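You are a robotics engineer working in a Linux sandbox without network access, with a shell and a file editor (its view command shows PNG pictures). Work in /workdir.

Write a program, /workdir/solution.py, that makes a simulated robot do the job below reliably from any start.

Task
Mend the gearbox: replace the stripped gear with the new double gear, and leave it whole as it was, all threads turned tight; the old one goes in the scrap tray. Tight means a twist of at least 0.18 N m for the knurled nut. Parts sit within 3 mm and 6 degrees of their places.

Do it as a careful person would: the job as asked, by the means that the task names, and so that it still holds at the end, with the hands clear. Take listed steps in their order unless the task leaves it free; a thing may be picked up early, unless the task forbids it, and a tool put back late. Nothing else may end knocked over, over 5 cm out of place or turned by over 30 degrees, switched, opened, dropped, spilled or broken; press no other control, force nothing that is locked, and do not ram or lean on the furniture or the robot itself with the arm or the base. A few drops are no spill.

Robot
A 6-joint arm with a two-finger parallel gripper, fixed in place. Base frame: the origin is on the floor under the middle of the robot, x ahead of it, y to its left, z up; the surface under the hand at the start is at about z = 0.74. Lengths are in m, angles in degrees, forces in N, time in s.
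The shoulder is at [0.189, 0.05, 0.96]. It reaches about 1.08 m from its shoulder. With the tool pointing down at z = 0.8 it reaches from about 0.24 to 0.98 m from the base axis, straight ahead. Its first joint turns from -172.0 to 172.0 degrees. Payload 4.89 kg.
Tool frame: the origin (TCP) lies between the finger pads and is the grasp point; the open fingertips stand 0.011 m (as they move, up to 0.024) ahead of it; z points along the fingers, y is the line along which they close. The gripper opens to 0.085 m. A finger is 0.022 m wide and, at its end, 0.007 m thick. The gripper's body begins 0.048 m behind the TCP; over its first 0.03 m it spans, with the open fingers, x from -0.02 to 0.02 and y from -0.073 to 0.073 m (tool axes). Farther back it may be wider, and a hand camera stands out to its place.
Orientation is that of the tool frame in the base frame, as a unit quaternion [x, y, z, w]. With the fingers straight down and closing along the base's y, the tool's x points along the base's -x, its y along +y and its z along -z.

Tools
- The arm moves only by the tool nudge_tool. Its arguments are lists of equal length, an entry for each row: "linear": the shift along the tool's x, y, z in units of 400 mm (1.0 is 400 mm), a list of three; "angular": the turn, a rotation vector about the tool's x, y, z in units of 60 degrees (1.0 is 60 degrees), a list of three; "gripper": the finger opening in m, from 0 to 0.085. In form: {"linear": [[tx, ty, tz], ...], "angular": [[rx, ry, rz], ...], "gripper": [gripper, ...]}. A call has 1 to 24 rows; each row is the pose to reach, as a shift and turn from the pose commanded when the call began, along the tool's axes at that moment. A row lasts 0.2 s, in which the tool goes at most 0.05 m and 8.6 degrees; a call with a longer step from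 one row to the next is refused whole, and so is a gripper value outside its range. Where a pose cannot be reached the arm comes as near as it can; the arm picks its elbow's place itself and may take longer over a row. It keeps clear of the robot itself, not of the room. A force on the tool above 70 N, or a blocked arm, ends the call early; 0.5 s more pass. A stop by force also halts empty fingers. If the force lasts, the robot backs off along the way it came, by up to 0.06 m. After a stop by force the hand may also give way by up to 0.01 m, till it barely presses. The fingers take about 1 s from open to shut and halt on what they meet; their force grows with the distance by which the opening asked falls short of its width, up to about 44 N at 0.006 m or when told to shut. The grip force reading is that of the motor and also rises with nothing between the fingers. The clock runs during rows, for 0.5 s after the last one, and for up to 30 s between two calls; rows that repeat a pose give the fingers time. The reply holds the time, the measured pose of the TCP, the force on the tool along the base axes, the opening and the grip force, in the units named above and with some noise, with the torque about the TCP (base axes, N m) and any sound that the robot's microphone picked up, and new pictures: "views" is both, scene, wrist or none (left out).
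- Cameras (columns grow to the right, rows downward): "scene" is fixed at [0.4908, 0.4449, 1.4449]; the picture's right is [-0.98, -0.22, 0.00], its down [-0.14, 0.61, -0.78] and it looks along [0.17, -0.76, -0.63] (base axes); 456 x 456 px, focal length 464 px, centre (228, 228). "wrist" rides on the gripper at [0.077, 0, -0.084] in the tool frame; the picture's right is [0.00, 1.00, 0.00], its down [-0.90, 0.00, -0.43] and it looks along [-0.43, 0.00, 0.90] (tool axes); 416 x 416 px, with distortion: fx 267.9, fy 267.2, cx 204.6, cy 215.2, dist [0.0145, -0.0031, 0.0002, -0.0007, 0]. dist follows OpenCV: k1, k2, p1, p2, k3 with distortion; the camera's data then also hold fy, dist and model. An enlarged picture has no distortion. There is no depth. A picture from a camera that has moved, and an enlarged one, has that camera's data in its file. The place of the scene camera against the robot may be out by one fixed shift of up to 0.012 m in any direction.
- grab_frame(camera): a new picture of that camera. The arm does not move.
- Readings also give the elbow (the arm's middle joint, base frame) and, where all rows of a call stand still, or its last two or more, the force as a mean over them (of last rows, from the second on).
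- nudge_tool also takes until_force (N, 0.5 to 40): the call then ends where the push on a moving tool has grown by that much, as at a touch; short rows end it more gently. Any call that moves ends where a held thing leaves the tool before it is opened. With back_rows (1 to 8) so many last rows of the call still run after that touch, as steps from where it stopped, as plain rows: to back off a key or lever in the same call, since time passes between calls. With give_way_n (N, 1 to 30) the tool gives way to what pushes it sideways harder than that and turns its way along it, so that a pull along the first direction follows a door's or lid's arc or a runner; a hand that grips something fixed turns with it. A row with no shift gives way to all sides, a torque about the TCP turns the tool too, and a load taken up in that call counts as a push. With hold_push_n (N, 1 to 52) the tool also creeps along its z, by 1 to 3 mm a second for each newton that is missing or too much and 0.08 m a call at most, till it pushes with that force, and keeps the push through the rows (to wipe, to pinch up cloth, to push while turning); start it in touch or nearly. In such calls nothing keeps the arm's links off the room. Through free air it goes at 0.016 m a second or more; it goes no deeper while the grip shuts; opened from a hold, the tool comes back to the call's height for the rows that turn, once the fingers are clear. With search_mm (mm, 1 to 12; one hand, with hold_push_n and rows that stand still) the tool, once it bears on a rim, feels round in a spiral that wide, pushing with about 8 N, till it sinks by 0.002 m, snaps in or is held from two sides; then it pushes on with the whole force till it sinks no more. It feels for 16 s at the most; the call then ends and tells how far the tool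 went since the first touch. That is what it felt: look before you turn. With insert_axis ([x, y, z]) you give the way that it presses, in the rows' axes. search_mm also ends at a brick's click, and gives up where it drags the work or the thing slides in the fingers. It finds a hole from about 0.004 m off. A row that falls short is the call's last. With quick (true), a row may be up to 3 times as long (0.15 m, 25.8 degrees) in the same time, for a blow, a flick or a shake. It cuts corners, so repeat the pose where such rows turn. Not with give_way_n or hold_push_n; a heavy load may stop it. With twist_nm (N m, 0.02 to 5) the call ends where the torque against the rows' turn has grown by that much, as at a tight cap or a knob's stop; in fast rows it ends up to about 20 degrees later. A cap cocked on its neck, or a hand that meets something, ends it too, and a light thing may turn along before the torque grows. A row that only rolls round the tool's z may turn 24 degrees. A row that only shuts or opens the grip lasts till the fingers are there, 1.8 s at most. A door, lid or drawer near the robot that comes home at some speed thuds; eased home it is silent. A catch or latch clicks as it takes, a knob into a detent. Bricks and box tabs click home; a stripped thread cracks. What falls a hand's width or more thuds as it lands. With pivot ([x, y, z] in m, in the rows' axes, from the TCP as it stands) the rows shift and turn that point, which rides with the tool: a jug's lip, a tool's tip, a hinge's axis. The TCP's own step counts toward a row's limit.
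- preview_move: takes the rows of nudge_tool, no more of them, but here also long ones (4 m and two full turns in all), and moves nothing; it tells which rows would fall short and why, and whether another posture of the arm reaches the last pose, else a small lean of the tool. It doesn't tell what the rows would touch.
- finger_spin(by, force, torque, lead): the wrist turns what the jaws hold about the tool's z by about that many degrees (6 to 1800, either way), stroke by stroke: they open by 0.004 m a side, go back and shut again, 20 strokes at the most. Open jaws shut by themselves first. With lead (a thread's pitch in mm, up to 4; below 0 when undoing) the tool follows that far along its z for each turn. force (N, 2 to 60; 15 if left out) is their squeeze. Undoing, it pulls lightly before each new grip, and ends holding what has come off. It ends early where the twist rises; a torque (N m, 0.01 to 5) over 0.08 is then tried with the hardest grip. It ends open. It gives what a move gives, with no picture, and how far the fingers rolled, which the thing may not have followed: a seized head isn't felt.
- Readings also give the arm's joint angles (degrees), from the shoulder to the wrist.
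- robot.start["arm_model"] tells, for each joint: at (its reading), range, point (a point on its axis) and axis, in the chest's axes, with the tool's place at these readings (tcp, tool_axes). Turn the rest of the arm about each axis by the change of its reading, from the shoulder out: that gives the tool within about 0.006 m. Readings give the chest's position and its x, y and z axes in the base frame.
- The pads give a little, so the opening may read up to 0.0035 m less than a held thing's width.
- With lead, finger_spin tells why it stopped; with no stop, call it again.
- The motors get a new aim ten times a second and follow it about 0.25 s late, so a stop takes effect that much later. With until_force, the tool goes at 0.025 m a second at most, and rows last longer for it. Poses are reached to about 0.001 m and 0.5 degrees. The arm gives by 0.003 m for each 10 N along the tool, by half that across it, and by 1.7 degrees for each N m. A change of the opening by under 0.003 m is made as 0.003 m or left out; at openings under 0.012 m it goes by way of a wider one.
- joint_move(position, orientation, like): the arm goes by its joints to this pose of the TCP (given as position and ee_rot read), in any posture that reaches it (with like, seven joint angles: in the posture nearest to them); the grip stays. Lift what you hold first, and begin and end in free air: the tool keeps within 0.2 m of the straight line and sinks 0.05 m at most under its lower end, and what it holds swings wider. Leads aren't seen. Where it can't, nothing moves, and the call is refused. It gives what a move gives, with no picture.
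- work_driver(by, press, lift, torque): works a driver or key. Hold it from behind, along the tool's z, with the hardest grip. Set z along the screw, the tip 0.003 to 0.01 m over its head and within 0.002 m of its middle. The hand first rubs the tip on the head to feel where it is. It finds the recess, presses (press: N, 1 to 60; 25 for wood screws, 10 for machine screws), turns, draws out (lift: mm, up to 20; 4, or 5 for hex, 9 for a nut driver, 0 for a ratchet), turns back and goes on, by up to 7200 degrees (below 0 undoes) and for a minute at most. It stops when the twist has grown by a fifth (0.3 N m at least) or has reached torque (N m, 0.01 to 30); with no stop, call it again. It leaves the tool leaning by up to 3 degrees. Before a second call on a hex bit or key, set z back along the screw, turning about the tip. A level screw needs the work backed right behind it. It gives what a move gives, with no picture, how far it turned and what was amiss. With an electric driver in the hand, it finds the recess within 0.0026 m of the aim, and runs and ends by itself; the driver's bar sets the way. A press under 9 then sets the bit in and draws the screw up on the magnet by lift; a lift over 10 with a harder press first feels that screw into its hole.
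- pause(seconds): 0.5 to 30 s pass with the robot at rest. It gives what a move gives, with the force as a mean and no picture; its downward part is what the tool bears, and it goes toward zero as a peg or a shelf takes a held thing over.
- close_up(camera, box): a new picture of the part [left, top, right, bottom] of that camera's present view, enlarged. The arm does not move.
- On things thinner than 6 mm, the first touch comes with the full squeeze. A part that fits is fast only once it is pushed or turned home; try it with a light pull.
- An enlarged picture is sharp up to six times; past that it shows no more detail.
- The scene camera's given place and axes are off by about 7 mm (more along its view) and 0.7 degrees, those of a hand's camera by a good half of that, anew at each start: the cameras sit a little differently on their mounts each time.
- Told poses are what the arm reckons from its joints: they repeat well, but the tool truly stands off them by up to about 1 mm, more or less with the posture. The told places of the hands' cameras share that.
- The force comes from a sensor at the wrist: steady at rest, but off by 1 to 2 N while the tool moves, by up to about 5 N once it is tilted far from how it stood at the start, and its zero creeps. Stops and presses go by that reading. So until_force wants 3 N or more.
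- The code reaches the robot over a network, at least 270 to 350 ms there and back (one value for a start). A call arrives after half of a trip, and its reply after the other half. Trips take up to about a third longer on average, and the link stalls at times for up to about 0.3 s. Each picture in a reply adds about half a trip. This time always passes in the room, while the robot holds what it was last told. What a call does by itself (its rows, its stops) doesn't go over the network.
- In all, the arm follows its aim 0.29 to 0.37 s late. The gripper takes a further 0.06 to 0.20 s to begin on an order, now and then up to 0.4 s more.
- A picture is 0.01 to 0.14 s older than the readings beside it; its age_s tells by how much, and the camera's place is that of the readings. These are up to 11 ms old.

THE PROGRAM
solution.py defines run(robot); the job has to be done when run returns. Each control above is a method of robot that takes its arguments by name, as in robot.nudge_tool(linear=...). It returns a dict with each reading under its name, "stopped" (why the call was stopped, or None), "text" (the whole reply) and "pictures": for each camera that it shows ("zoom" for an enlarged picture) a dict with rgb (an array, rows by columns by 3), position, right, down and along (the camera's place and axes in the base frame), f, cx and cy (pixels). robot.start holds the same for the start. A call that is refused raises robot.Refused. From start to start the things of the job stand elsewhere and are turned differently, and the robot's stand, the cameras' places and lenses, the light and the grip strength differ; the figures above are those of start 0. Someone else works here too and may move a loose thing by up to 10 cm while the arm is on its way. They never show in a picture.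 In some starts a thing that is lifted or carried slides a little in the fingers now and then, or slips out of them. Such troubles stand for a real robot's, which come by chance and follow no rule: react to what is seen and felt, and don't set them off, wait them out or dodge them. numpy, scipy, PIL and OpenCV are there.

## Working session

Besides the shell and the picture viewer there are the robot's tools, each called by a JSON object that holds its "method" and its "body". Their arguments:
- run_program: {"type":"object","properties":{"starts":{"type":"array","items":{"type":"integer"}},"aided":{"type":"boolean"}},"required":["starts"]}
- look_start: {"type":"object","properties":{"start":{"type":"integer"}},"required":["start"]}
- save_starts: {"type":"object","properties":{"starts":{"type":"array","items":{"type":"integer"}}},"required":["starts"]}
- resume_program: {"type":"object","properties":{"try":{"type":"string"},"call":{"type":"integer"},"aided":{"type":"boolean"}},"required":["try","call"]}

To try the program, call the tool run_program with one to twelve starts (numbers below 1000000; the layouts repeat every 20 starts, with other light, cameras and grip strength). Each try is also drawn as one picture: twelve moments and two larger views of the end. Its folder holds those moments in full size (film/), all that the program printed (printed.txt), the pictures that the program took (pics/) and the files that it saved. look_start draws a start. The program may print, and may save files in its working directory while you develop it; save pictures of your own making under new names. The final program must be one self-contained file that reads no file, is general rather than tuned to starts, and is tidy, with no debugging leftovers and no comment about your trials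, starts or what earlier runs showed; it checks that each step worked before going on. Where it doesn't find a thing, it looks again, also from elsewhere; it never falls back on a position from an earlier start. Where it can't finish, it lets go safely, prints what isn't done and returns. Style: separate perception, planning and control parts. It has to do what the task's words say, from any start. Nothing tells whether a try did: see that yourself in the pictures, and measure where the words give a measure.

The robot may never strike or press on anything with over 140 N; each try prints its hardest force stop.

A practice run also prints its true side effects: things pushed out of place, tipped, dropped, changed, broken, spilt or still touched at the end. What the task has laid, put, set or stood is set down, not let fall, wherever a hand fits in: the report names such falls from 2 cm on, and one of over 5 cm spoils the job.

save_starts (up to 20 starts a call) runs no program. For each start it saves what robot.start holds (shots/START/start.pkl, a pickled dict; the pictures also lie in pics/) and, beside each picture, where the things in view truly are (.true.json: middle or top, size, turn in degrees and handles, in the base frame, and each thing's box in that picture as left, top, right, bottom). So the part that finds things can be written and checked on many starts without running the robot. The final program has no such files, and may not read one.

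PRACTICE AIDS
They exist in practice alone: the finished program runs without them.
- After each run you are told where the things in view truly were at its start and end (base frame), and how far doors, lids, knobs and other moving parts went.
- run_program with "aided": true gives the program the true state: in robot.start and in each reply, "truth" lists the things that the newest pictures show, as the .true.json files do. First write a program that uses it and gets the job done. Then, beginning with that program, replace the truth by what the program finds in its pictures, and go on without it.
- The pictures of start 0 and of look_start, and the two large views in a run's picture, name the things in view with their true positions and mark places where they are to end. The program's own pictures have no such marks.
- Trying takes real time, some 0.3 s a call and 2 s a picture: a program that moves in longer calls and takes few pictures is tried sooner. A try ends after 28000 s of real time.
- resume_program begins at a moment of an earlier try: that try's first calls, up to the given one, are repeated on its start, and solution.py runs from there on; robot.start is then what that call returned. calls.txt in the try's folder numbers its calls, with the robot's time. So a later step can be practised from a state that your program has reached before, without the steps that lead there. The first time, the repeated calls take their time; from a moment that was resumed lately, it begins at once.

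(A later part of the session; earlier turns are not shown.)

```bash
cd /workdir && cat src/a_model.py
```

```text
"""Mend the gearbox: take it apart, swap the stripped gear for the new one, put it together again.

The file has five parts: geometry and part models, perception, planning, control, and the job.
Lengths are in metres and angles in radians, unless a name or a unit says otherwise.
"""
import contextlib
import itertools

import cv2
import numpy as np
from scipy.ndimage import map_coordinates
from scipy.optimize import least_squares
from scipy.spatial.transform import Rotation

MM = 1e-3
DEG = np.pi / 180
UP = np.array([0.0, 0.0, 1.0])


class Trouble(Exception):
    """The job cannot be finished; the message says why."""


class Setback(Trouble):
    """An attempt has failed, and may be made again after a fresh look."""


# ======================================================================================
# Geometry and part models
# ======================================================================================

class Pose:
    """A rigid transform."""

    def __init__(self, p=(0.0, 0.0, 0.0), rot=None):
        self.p = np.array(p, float)
        self.rot = Rotation.identity() if rot is None else rot

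    def __mul__(self, other):
        return Pose(self.apply(other.p), self.rot * other.rot)

    def inv(self):
        return Pose(-self.rot.inv().apply(self.p), self.rot.inv())

    def apply(self, points):
        return np.asarray(points, float) @ self.rot.as_matrix().T + self.p

    def shifted(self, shift):
        return Pose(self.p + shift, self.rot)

    def raised(self, height):
        return self.shifted(UP * height)

    def at_height(self, z):
        return self.raised(z - self.p[2])

    def varied(self, change):
        """Shifted by change[:3] and turned about its own origin by change[3:6], in outer axes."""
        return Pose(self.p + change[:3], Rotation.from_rotvec(change[3:6]) * self.rot)

    def change_to(self, other):
        return np.append(other.p - self.p, (other.rot * self.rot.inv()).as_rotvec())

    def is_near(self, other, distance, angle):
        change = self.change_to(other)
        return np.linalg.norm(change[:3]) < distance and np.linalg.norm(change[3:]) < angle

    def turned(self, angle):
        return self.varied([0, 0, 0, 0, 0, angle])

    @property
    def yaw(self):
        x = self.rot.apply([1, 0, 0])
        return np.arctan2(x[1], x[0])

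    @property
    def tilt(self):
        return np.arccos(np.clip(self.rot.apply(UP)[2], -1, 1))


def level(p, yaw=0.0):
    return Pose(p, Rotation.from_euler("z", yaw))


def wrap(angle, period=2 * np.pi):
    return (angle + period / 2) % period - period / 2


def heading(angle):
    return np.array([np.cos(angle), np.sin(angle), 0.0])


def apart(a, b):
    """Horizontal distance between two points."""
    return float(np.hypot(a[0] - b[0], a[1] - b[1]))


def beyond(pose, size, points):
    """How far points lie outside a level rectangle, seen from above; negative inside it."""
    return (np.abs(pose.inv().apply(points)[..., :2]) - size / 2).max(axis=-1)


def circle(radius, x=0.0, corners=32):
    angle = np.arange(corners) * 2 * np.pi / corners
    return np.column_stack([x + radius * np.cos(angle), radius * np.sin(angle)])


def rectangle(length, width, corner=0.0):
    outline = []
    for quarter, (sx, sy) in enumerate([(1, 1), (-1, 1), (-1, -1), (1, -1)]):
        for angle in (quarter + np.linspace(0, 1, 4 if corner else 1)) * np.pi / 2:
            outline.append([sx * (length / 2 - corner) + corner * np.cos(angle),
                            sy * (width / 2 - corner) + corner * np.sin(angle)])
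    return np.array(outline)


def toothed_wheel(teeth, bottom, top):
    """The prisms of a spur gear of module 2 mm, with one tooth along x."""
    pitch = teeth * MM
    tooth = pitch * np.array([1, 0]) + MM * np.array(
        [[-2.7, -1.25], [0, -1.1], [1.9, -0.35], [1.9, 0.35], [0, 1.1], [-2.7, 1.25]])
    prisms = [(circle(pitch - 2.5 * MM, corners=2 * teeth), bottom, top)]
    for angle in np.arange(teeth) * 2 * np.pi / teeth:
        c, s = np.cos(angle), np.sin(angle)
        prisms.append((tooth @ [[c, s], [-s, c]], bottom + 0.5 * MM, top - 0.7 * MM))
    return prisms


def stretch(outline, bottom, top):
    """The corners of an upright prism."""
    return np.vstack([np.column_stack([outline, np.full(len(outline), z)]) for z in (bottom, top)])


def edge_points(outline, z, spacing):
    """Points along a counter-clockwise outline at height z, with the outward normal at each."""
    rows = []
    for a, b in zip(outline, np.roll(outline, -1, axis=0)):
        length = np.linalg.norm(b - a)
        count = max(1, round(length / spacing))
        for share in (np.arange(count) + 0.5) / count:
            rows.append([*(a + share * (b - a)), z, (b - a)[1] / length, (a - b)[0] / length, 0.0])
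    return np.array(rows)


def spread(solids, cell):
    """Points all over convex point sets, about one to a cell."""
    points = np.array([a + share * (b - a) for solid in solids
                       for a, b in itertools.combinations(solid, 2) for share in np.linspace(0, 1, 5)])
    corners = np.vstack(solids)
    return np.vstack([corners, points[np.unique(np.rint(points / cell), axis=0, return_index=True)[1]]])


class Shape:
    """A part as convex upright prisms, origin in the middle of its underside, holes in its top.
    `bulk` is a rougher form of it, whose first prism gives the footprint."""

    def __init__(self, prisms, period, spacing, holes=(), bulk=None):
        bulk = bulk or prisms
        self.solids = [stretch(*prism) for prism in prisms]
        self.bulk = [stretch(*prism) for prism in bulk]
        self.corners = np.vstack(self.bulk)
        self.footprint = bulk[0][0]
        self.area = cv2.contourArea(self.footprint.astype(np.float32))
        self.radius = np.linalg.norm(self.footprint, axis=1).max()
        self.height = self.corners[:, 2].max()
        self.waist = (bulk[0][1] + bulk[0][2]) / 2      # height of the middle of its widest prism
        self.period = period        # turn after which the outline repeats; 0 for a round one
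        self.oblong = period == np.pi
        self.edges = np.vstack([edge_points(outline, z, spacing)
                                for outline, bottom, top in prisms for z in {bottom, top}])
        self.rims = np.vstack([edge_points(hole[::-1], self.height, spacing) for hole in holes]
                              or [np.zeros((0, 6))])

    def surroundings(self, pose, margin):
        """Points that enclose the part with a margin."""
        length, width = np.abs(self.footprint).max(axis=0) + margin
        outline = rectangle(2 * length, 2 * width) if self.oblong else circle(length)
        return pose.apply(stretch(outline, 0, self.height))


BIG_TEETH, SMALL_TEETH = 26, 10
BIG_PITCH, SMALL_PITCH = 2 * np.pi / BIG_TEETH, 2 * np.pi / SMALL_TEETH


def gear_shape(core, hub, height):
    """A wheel with a hub on it, whose radius is `hub` with its teeth, if any, and `core` without."""
    return Shape(toothed_wheel(BIG_TEETH, 0, 8 * MM) + [(circle(core), 8 * MM, height)],
                 BIG_PITCH, 1.2 * MM, [circle(3.25 * MM)],
                 [(circle(27 * MM, corners=24), 0, 8 * MM), (circle(hub, corners=12), 8 * MM, height)])


BOARD_SIZE = np.array([588, 328]) * MM      # of its teal face
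BOARD_THICKNESS = 10 * MM
FIXTURE_HEIGHT = 10 * MM                    # of the pegs and rails on it

# Places in the gearbox: origin in the middle of the top of its plate, x towards the output gear.
PLATE_SIZE = np.array([170, 74]) * MM
PLATE_ABOVE_BOARD = 35 * MM
STUD_X = 73 * MM
STUD_TOP = 41 * MM
AXLE_TOP = 31.5 * MM
PINION_TOP = np.array([-40.0, 0, 12]) * MM
DOUBLE_SEAT = np.array([-3.7, 0, 3]) * MM
OUTPUT_SEAT = np.array([32.6, 0, 13]) * MM
BRIDGE_SEAT = np.array([0.0, 0, 25]) * MM
NUT_SEATS = [np.array([side * STUD_X, 0, 33 * MM]) for side in (1, -1)]
GEARBOX_TOP = 47 * MM
THREAD_PITCH_MM = 1.0
NUT_TURNS = 6                   # from where a nut's thread catches to its seat

PLATE_SHAPE = Shape([(rectangle(*PLATE_SIZE), -0.5 * MM, -0.5 * MM)], np.pi, 3 * MM)
DOUBLE_SHAPE = gear_shape(7.5 * MM, 11 * MM, 20 * MM)
OUTPUT_SHAPE = gear_shape(7 * MM, 7 * MM, 26 * MM)
NUT_SHAPE = Shape([(circle(12.7 * MM, corners=64), 4 * MM, 14 * MM), (circle(6 * MM), 0, 4 * MM)],
                  0, 1.2 * MM, [circle(3.3 * MM)],
                  [(circle(12.9 * MM, corners=20), 4 * MM, 14 * MM), (circle(6.5 * MM, corners=12), 0, 4 * MM)])
BRIDGE_SHAPE = Shape([(rectangle(168 * MM, 28 * MM, 5 * MM), 0, 8 * MM)], np.pi, 1.5 * MM,
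                     [circle(7.3 * MM, OUTPUT_SEAT[0]), circle(3.25 * MM, DOUBLE_SEAT[0], 16),
                      circle(3.5 * MM, STUD_X, 16), circle(3.5 * MM, -STUD_X, 16)])
TRAY_SIZE = np.array([120, 100]) * MM
TRAY_SHAPE = Shape([(rectangle(*TRAY_SIZE, 8 * MM), 0, 26 * MM)], np.pi, 3 * MM)
TRAY_FLOOR = 4 * MM
TRAY_SOLIDS = [stretch(rectangle(*TRAY_SIZE), 0, TRAY_FLOOR)] + [
    stretch(rectangle(*(TRAY_SIZE - np.abs(side) * (TRAY_SIZE - 4 * MM))) + side * (TRAY_SIZE / 2 - 2 * MM),
            0, TRAY_SHAPE.height) for side in np.array([[1, 0], [-1, 0], [0, 1], [0, -1]])]

# The fixed parts of the gearbox: what is under the plate, the plate with its pins, the motor pinion.
GEARBOX_BASE = stretch(rectangle(*PLATE_SIZE), -PLATE_ABOVE_BOARD, -6 * MM)
GEARBOX_METAL = [stretch(rectangle(*PLATE_SIZE), -6 * MM, 0)] + [
    stretch(circle(radius, x, 12), 0, top)
    for x, shoulder, tip in ((STUD_X, BRIDGE_SEAT[2], STUD_TOP), (-STUD_X, BRIDGE_SEAT[2], STUD_TOP),
                             (OUTPUT_SEAT[0], OUTPUT_SEAT[2], AXLE_TOP), (DOUBLE_SEAT[0], DOUBLE_SEAT[2], AXLE_TOP))
    for radius, top in ((6 * MM, shoulder), (3 * MM, tip))]
MOTOR_PINION = stretch(circle(12 * MM, PINION_TOP[0], 12), 0, PINION_TOP[2])

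# What may stand above the plate and hide its edges.
GEARBOX_WORKS = [stretch(rectangle(174 * MM, 30 * MM), 0, GEARBOX_TOP),
                 stretch(circle(29 * MM, DOUBLE_SEAT[0]), 0, 12 * MM),
                 stretch(circle(29 * MM, OUTPUT_SEAT[0]), 12 * MM, 22 * MM)]

# The hand, in the tool frame.
TOOL_DOWN = Rotation.from_euler("x", np.pi)     # fingers down, camera on the side of +x
FULL_OPENING = 85 * MM


def fingertip(opening):
    """How far the fingertips stand ahead of the TCP."""
    return np.interp(opening, np.array([0, 14, 26, 40, 56, 70, 85]) * MM,
                     np.array([23.6, 24.0, 23.5, 22.3, 19.5, 15.8, 10.6]) * MM)


def hand_solids(opening):
    """Convex point sets that cover the fingers, their links and the gripper's body."""
    tip, half = fingertip(opening), opening / 2

    def slab(width, inner, outer, z):
        return [[x, y, z] for x in (-width, width) for y in (inner, outer)]

    finger = np.array(slab(11.5 * MM, half - 0.3 * MM, half + 8.5 * MM, tip + 0.5 * MM)
                      + slab(11.5 * MM, half - 0.3 * MM, half + 15 * MM, tip - 12 * MM)
                      + slab(13 * MM, half - 0.3 * MM, half + 18 * MM, tip - 40 * MM))
    link = np.array(slab(19 * MM, half, half + 20 * MM, tip - 33 * MM)
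                    + slab(20 * MM, half + 20 * MM, half + 40 * MM, tip - 50 * MM)
                    + slab(20 * MM, 8 * MM, 75 * MM, -70 * MM))
    body = np.array(slab(21 * MM, -40 * MM, 40 * MM, -47 * MM) + slab(38 * MM, -45 * MM, 45 * MM, -75 * MM))
    return [finger, link, finger * [1, -1, 1], link * [1, -1, 1], body]



def hand_pose(position, yaw, lean=0.0):
    """Fingers down with the camera towards `yaw`, then the fingers swung away from it by `lean`."""
    return Pose(position, Rotation.from_euler("z", yaw) * TOOL_DOWN * Rotation.from_euler("y", -lean))


def backed_off(tool, distance):
    return tool * Pose([0, 0, -distance])


def slant(tool):
    """How far the fingers are from pointing straight down."""
    return np.pi - tool.tilt
```

```bash
cd /workdir && cat src/b_see.py
```

```text
# ======================================================================================
# Perception
# ======================================================================================

GOOD_FIT = 0.55         # share of a part's outline that has to agree with its pose


class Colour:
    """How a material looks: a range of hue, saturation and value, and a mix of red, green and
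    blue that is higher on it than around it, or with `either_way` just different."""

    def __init__(self, mix, hue=(0, 360), saturation=(0, 1), value=(0.12, np.inf), either_way=False):
        self.mix = np.array(mix, np.float32)
        self.hue, self.saturation, self.value, self.either_way = hue, saturation, value, either_way

    def mask(self, picture):
        h, s, v = np.moveaxis(picture.hsv, -1, 0)
        return ((h - self.hue[0]) % 360 <= self.hue[1] - self.hue[0]) \
            & (s >= self.saturation[0]) & (s <= self.saturation[1]) \
            & (v >= self.value[0]) & (v <= self.value[1]) & picture.clear

    def contrast(self, picture):
        return cv2.GaussianBlur(picture.rgb @ self.mix, (0, 0), 0.9)

    def strength(self, fall):
        """How much a fall of the contrast, going off the part, speaks for an edge."""
        return np.abs(fall) if self.either_way else fall


TEAL = Colour([-1, 0.5, 0.5], hue=(168, 209), saturation=(0.3, 1))
METAL = Colour([1, -0.3, -0.3], saturation=(0, 0.28), value=(0.3, np.inf))
GREEN = Colour([0, 1, -1], hue=(95, 162), saturation=(0.33, 1))
BLUE = Colour([0, -1, 1], hue=(208, 240), saturation=(0.42, 1))
ORANGE = Colour([1, 0, -1], hue=(11, 34), saturation=(0.42, 1))
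BRASS = Colour([0.5, 0.5, -1], hue=(34, 65), saturation=(0.4, 1))
RED = Colour([1, -1, 0], hue=(-20, 11), saturation=(0.33, 1))
BLACK = Colour([0, -0.5, -0.5], saturation=(0, 0.33), value=(0, 0.53))
BRIGHT = Colour([0.33, 0.33, 0.33])
ANY_SHADE = Colour([0.33, 0.33, 0.33], either_way=True)
BOARD_RGB = np.array([62, 115, 134])        # the board under neutral light


def told_camera(shot):
    axes = np.column_stack([shot["right"], shot["down"], shot["along"]])
    return Pose(shot["position"], Rotation.from_matrix(axes))


class Picture:
    """A picture without distortion. `mount` corrects the camera's told pose and `gains` its colours;
    `blockers` are convex point sets, such as the hand, behind which nothing is seen."""

    def __init__(self, shot, mount=Pose(), blockers=(), gains=1.0):
        self.rgb = (np.asarray(shot["rgb"], float) * gains).astype(np.float32)
        self.hsv = cv2.cvtColor(cv2.GaussianBlur(self.rgb, (0, 0), 0.7) / 255, cv2.COLOR_RGB2HSV)
        self.focal = shot["f"]
        self.centre = np.array([shot["cx"], shot["cy"]]) - 0.5
        self.told = told_camera(shot)
        self.camera = self.told * mount
        self.clear = ~self.draw(blockers, grow=2)

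    def project(self, points, camera=None):
        camera = camera or self.camera
        local = (points - camera.p) @ camera.rot.as_matrix()
        return local[..., :2] / np.maximum(local[..., 2:], 5 * MM) * self.focal + self.centre

    def cast(self, z, pixels=None):
        """The points at height z that pixels show; all pixels if none are given."""
        if pixels is None:
            pixels = np.moveaxis(np.indices(self.clear.shape)[::-1], 0, -1)
        flat = (pixels - self.centre) / self.focal
        rays = np.concatenate([flat, np.ones_like(flat[..., :1])], axis=-1) @ self.camera.rot.as_matrix().T
        return self.camera.p + rays * (z - self.camera.p[2]) / np.minimum(rays[..., 2:], -1e-3)

    def scale(self, point):
        """Pixels per metre at a point."""
        return self.focal / max(self.camera.inv().apply(point)[2], 0.02)

    def draw(self, solids, grow=0, fine=1):
        """The mask of convex point sets, `fine` times as large as the picture."""
        canvas = np.zeros(np.array(self.rgb.shape[:2]) * fine, np.uint8)
        for solid in solids:
            fill(canvas, (self.project(solid) + 0.5) * fine - 0.5)
        if grow:
            canvas = cv2.dilate(canvas, np.ones((2 * grow + 1,) * 2, np.uint8))
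        return canvas > 0


def fill(canvas, pixels, value=1.0):
    """Paints the convex hull of pixel positions (column, row)."""
    hull = cv2.convexHull(np.rint(np.clip(pixels, -3e4, 3e4) * 8).astype(np.int32))
    return cv2.fillConvexPoly(canvas, hull, float(value), shift=3)


def patches(mask):
    """The pixel positions (column, row) of each connected patch of a mask, the largest first."""
    _, labels, stats, _ = cv2.connectedComponentsWithStats(mask.astype(np.uint8))
    largest = 1 + np.argsort(-stats[1:, cv2.CC_STAT_AREA])[:40]
    return [np.argwhere(labels == label)[:, ::-1] for label in largest]


def sample(image, pixels, order=1):
    """The image's values at pixel positions (column, row); 0 outside it."""
    return map_coordinates(np.asarray(image, np.float32), [pixels[..., 1], pixels[..., 0]], order=order)


class Plan:
    """A grid on a horizontal plane, onto which pictures are laid out as seen from above."""

    def __init__(self, centre, half, z, cell):
        self.cell = cell
        steps = np.arange(-round(half / cell), round(half / cell) + 1) * cell
        x, y = np.meshgrid(centre[0] + steps, centre[1] + steps)
        self.points = np.stack([x, y, np.full_like(x, z)], axis=-1)

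    def cells(self, points):
        """The (column, row) positions of points on the grid."""
        return (points[..., :2] - self.points[0, 0, :2]) / self.cell

    def read(self, image, points):
        """The values of an image on the grid at points; those of its border outside it."""
        cells = np.clip(np.rint(self.cells(points)).astype(int), 0, len(image) - 1)
        return image[cells[..., 1], cells[..., 0]]

    def lay(self, picture, mask):
        return sample(mask, picture.project(self.points))

    def stamp(self, outline, yaw, size):
        """A footprint, turned by yaw, as a square image of 2 * size + 1 cells."""
        corners = level([0, 0, 0], yaw).apply(stretch(outline, 0, 0))[:, :2] / self.cell + size
        return fill(np.zeros((2 * size + 1,) * 2, np.float32), corners)


def total(image, stamp):
    """At each cell, the sum of the image under the stamp."""
    return cv2.filter2D(np.asarray(image, np.float32), -1, stamp, borderType=cv2.BORDER_CONSTANT)


def find_board(picture, z):
    """The pose of the teal project board (x along its length) or None, and whether all of it is seen."""
    plan = Plan([0.5, 0.0], 1.2, z, 4 * MM)
    teal = (plan.lay(picture, TEAL.mask(picture)) > 0.5).astype(np.uint8)
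    found = patches(cv2.morphologyEx(teal, cv2.MORPH_OPEN, np.ones((5, 5), np.uint8)))
    if not found or len(found[0]) * plan.cell ** 2 < 0.15 * BOARD_SIZE.prod():
        return None, False
    points = plan.points[found[0][:, 1], found[0][:, 0], :2]
    centre, (length, width), angle = cv2.minAreaRect(points.astype(np.float32))
    whole = np.abs(np.sort([length, width])[::-1] - BOARD_SIZE).max() < 30 * MM
    return level([*centre, z], (angle + (90 if width > length else 0)) * DEG), whole


def board_mask(picture, board, margin=0.0):
    return beyond(board, BOARD_SIZE, picture.cast(board.p[2])) < -margin


def white_balance(picture, board):
    """Gains that give the board its neutral colour. Red, of which it has little, follows the others."""
    gains = BOARD_RGB / np.median(picture.rgb[board_mask(picture, board) & TEAL.mask(picture)], axis=0)
    return np.array([gains.mean(), *gains[1:]])


def find_footprints(picture, shape, mask, z, centre, reach, least=0.55):
    """Rough level poses of a part that rests at height z near `centre`, best first: the places
    where its footprint is filled by the mask and the ring around it is not."""
    cell = np.clip(shape.radius / 25, 1 * MM, 2 * MM)
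    plan = Plan(centre, reach + shape.radius + 10 * MM, z + shape.waist, cell)
    filled, seen = plan.lay(picture, mask), plan.lay(picture, picture.clear)
    size = round((shape.radius + 10 * MM) / cell)
    ring = cv2.getStructuringElement(cv2.MORPH_ELLIPSE, (2 * round(8 * MM / cell) + 1,) * 2)
    yaws = np.arange(0, 180, 4) * DEG if shape.oblong else [0.0]
    scores = []
    for yaw in yaws:
        inner = plan.stamp(shape.footprint, yaw, size)
        outer = cv2.dilate(inner, ring) - inner
        inside = total(filled, inner) / np.maximum(total(seen, inner), 0.7 * inner.sum())
        around = total(filled, outer) / np.maximum(total(seen, outer), 0.3 * outer.sum())
        scores.append(inside - around)
    best, best_yaw = np.max(scores, axis=0), np.argmax(scores, axis=0)
    best[np.linalg.norm(plan.points[..., :2] - centre[:2], axis=-1) > reach] = -1
    found = []
    while best.max() > least and len(found) < 4:
        at = np.unravel_index(best.argmax(), best.shape)
        found.append(level([*plan.points[at][:2], z], yaws[best_yaw[at]]))
        best[np.linalg.norm(plan.points - plan.points[at], axis=-1) < shape.radius] = -1
    return found


def project_edges(picture, pose, edges):
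    """Pixel positions of a part's edge points, and the unit normals there that point off the part."""
    points, outward = edges[:, :3], edges[:, 3:] * 0.1 * MM
    pixels = picture.project(pose.apply(points))
    along = picture.project(pose.apply(points + np.cross(UP, outward))) - pixels
    normals = along[:, ::-1] * [1, -1] / np.maximum(np.linalg.norm(along, axis=1, keepdims=True), 1e-9)
    side = np.sum((picture.project(pose.apply(points + outward)) - pixels) * normals, axis=1)
    return pixels, normals * np.where(side < 0, -1, 1)[:, None]


def visible_edges(picture, shape, pose, hidden_by=()):
    """The edge points that lie on the part's outline in the picture, and those of its holes' rims."""
    body = picture.draw([pose.apply(solid) for solid in shape.solids], fine=3)
    clear = picture.clear & ~picture.draw(hidden_by, grow=1)
    clear[:3], clear[-3:], clear[:, :3], clear[:, -3:] = False, False, False, False
    pixels, normals = project_edges(picture, pose, shape.edges)
    outline = sample(clear, pixels, 0) > 0
    for distance in (1.0, 2.5):
        outline &= sample(body, (pixels + distance * normals) * 3 + 1, 0) == 0
    rims = sample(clear, picture.project(pose.apply(shape.rims[:, :3])), 0) > 0
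    return shape.edges[outline], shape.rims[rims]


def find_edges(picture, colour, pixels, normals, reach):
    """Where the strongest edge of a colour lies along each normal, and how strong it is."""
    image = colour.contrast(picture)
    steps = np.arange(-np.ceil(reach) - 0.5, np.ceil(reach) + 0.6, 0.5)
    line = pixels[:, None] + steps[None, :, None] * normals[:, None]
    across = (normals[:, ::-1] * [1, -1])[:, None]
    profile = np.mean([sample(image, line + k * across) for k in (-1, 0, 1)], axis=0)
    fall = colour.strength(profile[:, :-2] - profile[:, 2:])
    peak = fall.argmax(axis=1).clip(1, fall.shape[1] - 2)
    a, b, c = (fall[np.arange(len(peak)), peak + k] for k in (-1, 0, 1))
    offset = steps[peak + 1] + 0.25 * np.clip((a - c) / np.minimum(a - 2 * b + c, -1e-6), -2, 2)
    return pixels + offset[:, None] * normals, b


class Matches:
    """Edge points of a part, each paired with the nearest edge of the right kind in a picture."""

    def __init__(self, picture, shape, colour, pose, reach, hidden_by=(), holes=True):
        outline, rims = visible_edges(picture, shape, pose, hidden_by)
        self.picture, self.scale, self.expected = picture, picture.scale(pose.p), len(outline)
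        rows = [np.zeros((0, 8))]
        for edges, look, on_outline in ((outline, colour, 1), (rims, BRIGHT, 0)):
            if len(edges) and (on_outline or holes):
                pixels, normals = project_edges(picture, pose, edges)
                found, fall = find_edges(picture, look, pixels, normals, max(reach * self.scale, 1.5))
                strong = fall > max(2.5, 0.2 * np.percentile(fall, 75))
                rows.append(np.column_stack([edges[:, :3], found, normals,
                                             np.full(len(edges), on_outline)])[strong])
        rows = np.vstack(rows)
        self.points, self.found, self.normals = rows[:, :3], rows[:, 3:5], rows[:, 5:7]
        self.on_outline = rows[:, 7] > 0

    def errors(self, pose, swell=0.0, camera=None):
        """Distances from the part's edges to those found; glare makes an outline `swell`."""
        pixels = self.picture.project(pose.apply(self.points), camera)
        return np.sum((self.found - pixels) * self.normals, axis=1) / self.scale - swell * self.on_outline

    def residuals(self, pose, swell, camera=None, slack=0.15 * MM):
        """Weighted errors that pay little heed to stray edges."""
        errors = self.errors(pose, swell, camera) / slack
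        weight = np.sqrt(60 / max(len(errors), 60)) * slack / (0.15 * MM)
        return weight * np.sign(errors) * np.sqrt(np.log1p(errors ** 2))

    def agreement(self, pose, swell, camera=None):
        """The share of the expected outline that is there."""
        close = np.abs(self.errors(pose, swell, camera)) < max(0.35 * MM, 0.8 / self.scale)
        return np.sum(close & self.on_outline) / max(self.expected, 20)


def align(picture, shape, colour, guess, reach, hidden_by=()):
    """The shift across the picture and the turn that lay the part's outline best on the edges."""
    image = colour.contrast(picture)
    slope_v, slope_u = np.gradient(image)
    scale = picture.scale(guess.p)
    steps = np.arange(-reach, reach + 1e-9, max(0.4 * MM, 1 / scale)) * scale
    shifts = np.array(list(itertools.product(steps, steps)))
    turns = {0: [0.0], np.pi: np.arange(-4, 4.1, 0.8) * DEG}.get(
        shape.period, np.linspace(-0.5, 0.5, 8, endpoint=False) * shape.period)
    best = (-np.inf, guess)
    for turn in turns:
        pose = guess.turned(turn)
        outline = visible_edges(picture, shape, pose, hidden_by)[0]
        if len(outline) < 10:
            continue
        pixels, normals = project_edges(picture, pose, outline[::max(1, len(outline) // 150)])
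        at = pixels[None] + shifts[:, None]
        fall = -sample(slope_u, at, 0) * normals[:, 0] - sample(slope_v, at, 0) * normals[:, 1]
        scores = np.tanh(colour.strength(fall) / 8).mean(axis=1)
        if scores.max() > best[0]:
            steer = np.column_stack([picture.project(pose.p + axis * MM) - picture.project(pose.p)
                                     for axis in np.eye(3)[:2]]) / MM
            best = (scores.max(), pose.shifted([*np.linalg.solve(steer, shifts[scores.argmax()]), 0]))
    return best[1]


def fit(picture, shape, colour, guess, height_play, tilt_play, reach=4 * MM, hidden_by=(), holes=True):
    """The pose of a part from its edges, and the share of its outline that agrees with that pose.
    Height and tilt are held to the guess, give or take the plays."""
    start = align(picture, shape, colour, guess, reach, hidden_by)
    plays = np.array([reach, reach, height_play, tilt_play, tilt_play,
                      5 * DEG if shape.period else 0.01 * DEG, 0.15 * MM])
    x = np.zeros(7)
    for search in np.array([1.5, 1.0, 0.6, 0.6]) * MM:
        matches = Matches(picture, shape, colour, start.varied(x * plays), search, hidden_by, holes)
        x = least_squares(lambda y: np.append(
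            matches.residuals(start.varied(y * plays), y[6] * plays[6], slack=search / 3), y), x).x
    pose = start.varied(x * plays)
    return pose, matches.agreement(pose, x[6] * plays[6])


def tooth_phase(picture, colour, top, teeth=SMALL_TEETH):
    """The direction of one tooth of a small gear, from the pattern of its top face."""
    angle = np.arange(240) * 2 * np.pi / 240
    ring = np.array([[top + radius * heading(a) for a in angle] for radius in np.arange(8.5, 11, 0.5) * MM])
    pixels = picture.project(ring)
    values, seen = sample(colour.contrast(picture), pixels), sample(picture.clear, pixels, 0)
    values = (values - np.sum(values * seen) / max(seen.sum(), 1)) * seen
    return np.angle(np.sum(values * np.exp(1j * teeth * angle))) / teeth


def fit_flat(picture, shape, colour, guess, reach=4 * MM, hidden_by=(), holes=True):
    """Like `fit`, for a part that rests level at the height of the guess."""
    pose, agreement = fit(picture, shape, colour, guess, 0.1 * MM, 0.05 * DEG, reach, hidden_by, holes)
    return level([*pose.p[:2], guess.p[2]], pose.yaw), agreement


def measure_flat(picture, shape, colour, near):
    """The pose of a part that rests level near a point, or None. Its x runs towards the big hole
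    of the bridge, and along both a big and a small tooth of a double gear."""
    for guess in find_footprints(picture, shape, colour.mask(picture), near[2], near, 25 * MM):
        if shape is BRIDGE_SHAPE:
            hole, metal = stretch(circle(5 * MM, OUTPUT_SEAT[0]), shape.height, shape.height), METAL.mask(picture)
            guess = min((guess, guess.turned(np.pi)), key=lambda g: metal[picture.draw([g.apply(hole)])].sum())
        pose, agreement = fit_flat(picture, shape, colour, guess)
        if agreement > GOOD_FIT:
            if shape is DOUBLE_SHAPE:
                small = tooth_phase(picture, BRIGHT, pose.apply([0, 0, shape.height]))
                pose = min((pose.turned(k * BIG_PITCH) for k in range(BIG_TEETH // 2)),
                           key=lambda p: abs(wrap(p.yaw - small, SMALL_PITCH)))
            return pose
    return None


def measure_held(picture, shape, colour, guess):
    """The pose of a part in the fingers, or None. A height that is about as expected is kept."""
    pose, agreement = fit(picture, shape, colour, guess, 3 * MM, 3 * DEG, 5 * MM)
    if abs(pose.p[2] - guess.p[2]) < 1.7 * MM:
        pose, agreement = fit(picture, shape, colour, pose.at_height(guess.p[2]), 0.05 * MM, 3 * DEG, 2 * MM)
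    return pose if agreement > GOOD_FIT else None


def gearbox_works(frame):
    return [frame.apply(solid) for solid in GEARBOX_WORKS]


def find_gearbox(picture, board):
    """The pose of the gearbox's plate, x along it either way, in a picture of the board; or None."""
    mask = board_mask(picture, board) & picture.clear & ~TEAL.mask(picture) & ~RED.mask(picture)
    for guess in find_footprints(picture, PLATE_SHAPE, mask, board.p[2] + PLATE_ABOVE_BOARD, board.p, 0.3, 0.35):
        pose, agreement = fit(picture, PLATE_SHAPE, METAL, guess, 3 * MM, 0.05 * DEG, 10 * MM, gearbox_works(guess))
        if agreement > GOOD_FIT:
            return level([*pose.p[:2], guess.p[2]], pose.yaw)
    return None


def face_output_gear(picture, frame):
    """The frame with its x towards the blue gear, or None if that is not plain to see."""
    blue = BLUE.mask(picture)
    frames = [frame, frame.turned(np.pi)]
    shares = [blue[picture.draw([OUTPUT_SHAPE.surroundings(f * Pose(OUTPUT_SEAT), 0)])].mean() for f in frames]
    return frames[np.argmax(shares)] if max(shares) > 0.05 + 2 * min(shares) else None


def find_tray(picture, board, last=None):
    """The pose of the scrap tray or None; it is sought first where it was last."""
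    if last is not None:
        pose, agreement = fit_flat(picture, TRAY_SHAPE, RED, last, 12 * MM)
        if agreement > 0.8:
            return pose
    for guess in find_footprints(picture, TRAY_SHAPE, RED.mask(picture), board.p[2], board.p, 0.42, 0.45):
        pose, agreement = fit_flat(picture, TRAY_SHAPE, RED, guess, 12 * MM)
        return pose if agreement > GOOD_FIT else guess
    return None


def find_fixtures(picture, board, things):
    """Prisms round whatever stands on the board besides the known things."""
    known = picture.draw([solid for _, solid in things], grow=4)
    strange = board_mask(picture, board, 8 * MM) & picture.clear & ~TEAL.mask(picture) & ~known
    z = board.p[2]
    return [stretch(picture.cast(z + FIXTURE_HEIGHT / 2, cv2.convexHull(patch.astype(np.int32))[:, 0])[:, :2],
                    z, z + FIXTURE_HEIGHT) for patch in patches(strange) if len(patch) >= 3]


def calibrate(pictures, frame):
    """The hand camera's true place on its mount, and the gearbox's pose, from pictures of the
    plate taken with the hand turned different ways. Also gives the worst picture's agreement."""
    plays = np.array([8 * MM] * 3 + [1 * DEG] * 3 + [20 * MM] * 2 + [0.01 * MM] + [0.3 * DEG] * 2
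                     + [5 * DEG] + [0.3 * MM] * len(pictures))
    starts = [align(picture, PLATE_SHAPE, METAL, frame, 20 * MM, gearbox_works(frame)) for picture in pictures]
    matches = [Matches(picture, PLATE_SHAPE, METAL, start, 4 * MM, gearbox_works(start))
               for picture, start in zip(pictures, starts)]

    def unpack(y):
        return Pose().varied(y[:6] * plays[:6]), frame.varied(y[6:12] * plays[6:12]), (y * plays)[12:]

    def residuals(y, slack):
        mount, pose, swells = unpack(y)
        return np.concatenate([y] + [m.residuals(pose, swell, m.picture.told * mount, slack)
                                     for m, swell in zip(matches, swells)])

    x = np.zeros(len(plays))
    for search in np.array([12, 4, 2, 1, 1]) * MM:
        x = least_squares(residuals, x, args=(search / 4,)).x
        mount, pose, swells = unpack(x)
        for picture in pictures:
            picture.camera = picture.told * mount
        matches = [Matches(picture, PLATE_SHAPE, METAL, pose, min(search, 3 * MM), gearbox_works(pose))
                   for picture in pictures]
    return mount, level(pose.p, pose.yaw), min(m.agreement(pose, s) for m, s in zip(matches, swells))



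def evidence(picture, colour, board, things, z):
    """For each pixel, whether a part of a colour, at about height z, is there (1) or is not (-1).
    It is 0 where one of the known things, given as (colour, solid), looks alike or may hide it."""
    alike = ~board_mask(picture, board, 3 * MM) & (colour is METAL)
    for look, solid in sorted(things, key=lambda thing: thing[1][:, 2].max()):
        alike[picture.draw([solid], grow=2 * (look is colour))] = look is colour
    hidden = picture.draw([solid for _, solid in things if solid[:, 2].max() > z]) | ~picture.clear
    seen = colour.mask(picture)
    return (seen & ~alike).astype(np.float32) - (~seen & ~hidden)


def shows(picture, signs, shape, pose):
    """Whether the evidence in a picture leaves a part at its pose."""
    return signs[picture.draw([pose.apply(solid) for solid in shape.bulk])].sum() >= 0


def find_blobs(picture, signs, shape, z):
    """The middles of the patches of evidence that might be a part, as pixel positions."""
    area = shape.area * picture.scale(picture.cast(z, picture.centre)) ** 2
    return [patch.mean(axis=0) for patch in patches(signs > 0) if 0.12 < len(patch) / area < 3]


def climb(merit, x, steps):
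    """The local maximum of a function by steps along each axis, which halve when none gains."""
    best = merit(x)
    for _ in range(5):
        gained = True
        while gained:
            gained = False
            for step in (*np.diag(steps)[steps > 0], *-np.diag(steps)[steps > 0]):
                value = merit(x + step)
                if value > best:
                    best, x, gained = value, x + step, True
        steps = steps / 2
    return best, x


def locate(pictures, shape, colour, board, things, near):
    """The pose of a part that may lie any way up near a point, from its silhouettes; or None."""
    floor, across = board.p[2], np.arange(-30, 31, 3) * MM
    grid = np.array(list(itertools.product(near[0] + across, near[1] + across, floor + np.arange(-6, 88, 3) * MM)))
    votes = 0
    for picture in pictures:
        signs = evidence(picture, colour, board, things, floor)
        votes += sample(cv2.GaussianBlur(signs, (0, 0), 10 * MM * picture.scale(near)), picture.project(grid))
    middle = grid[votes.argmax()]
    views = [(picture, evidence(picture, colour, board, things, middle[2])) for picture in pictures]
    areas = [shape.area * picture.scale(middle) ** 2 * len(views) for picture in pictures]

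    def posed(x):
        return Pose(x[:3], Rotation.from_euler("ZYX", x[3:])) * Pose([0, 0, -shape.waist])

    def covered(pose, grow=0):
        solids = [pose.apply(solid) for solid in shape.bulk]
        return [signs[picture.draw(solids, grow=round(grow * picture.scale(middle)))] for picture, signs in views]

    def merit(x):
        pose = posed(x)
        gap = (pose.apply(shape.corners)[:, 2].min() - floor) / MM
        sunk = max(-gap - 0.7, 0) * (beyond(board, BOARD_SIZE, pose.p) < 0)
        unlikely = 0.05 * sunk + 0.012 * np.clip(gap - 0.7, 0, 3) + 0.01 * pose.tilt / np.pi
        return sum(signs.sum() / area for signs, area in zip(covered(pose), areas)) - unlikely

    if shape.oblong:
        turns = itertools.product(range(0, 180, 6), (-20, 0, 20), (-45, 0, 45))
    else:
        turns = itertools.product(range(0, 360, 45), (25, 55, 90, 125, 155), [0])
    starts = sorted((np.append(middle, np.array(turn) * DEG) for turn in turns), key=merit)[-6:]
    starts += [np.array([*middle[:2], floor + shape.waist, starts[-1][3], 0, 0]),
               np.array([*middle[:2], floor + shape.height - shape.waist, starts[-1][3], np.pi, 0])]
    steps = np.array([3 * MM] * 3 + [12 * DEG] * 2 + [12 * DEG * shape.oblong])
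    pose = posed(max((climb(merit, start, steps) for start in starts), key=lambda peak: peak[0])[1])
    inside, around = np.concatenate(covered(pose)), np.concatenate(covered(pose, 5 * MM))
    if inside.sum() < 0.7 * np.abs(inside).sum() or inside.sum() < 0.15 * inside.size \
            or around.sum() - inside.sum() > 0.0:
        return None
    if shape.oblong and pose.tilt > np.pi / 2:
        pose = pose * Pose([0, 0, shape.height], TOOL_DOWN)
    return pose
```

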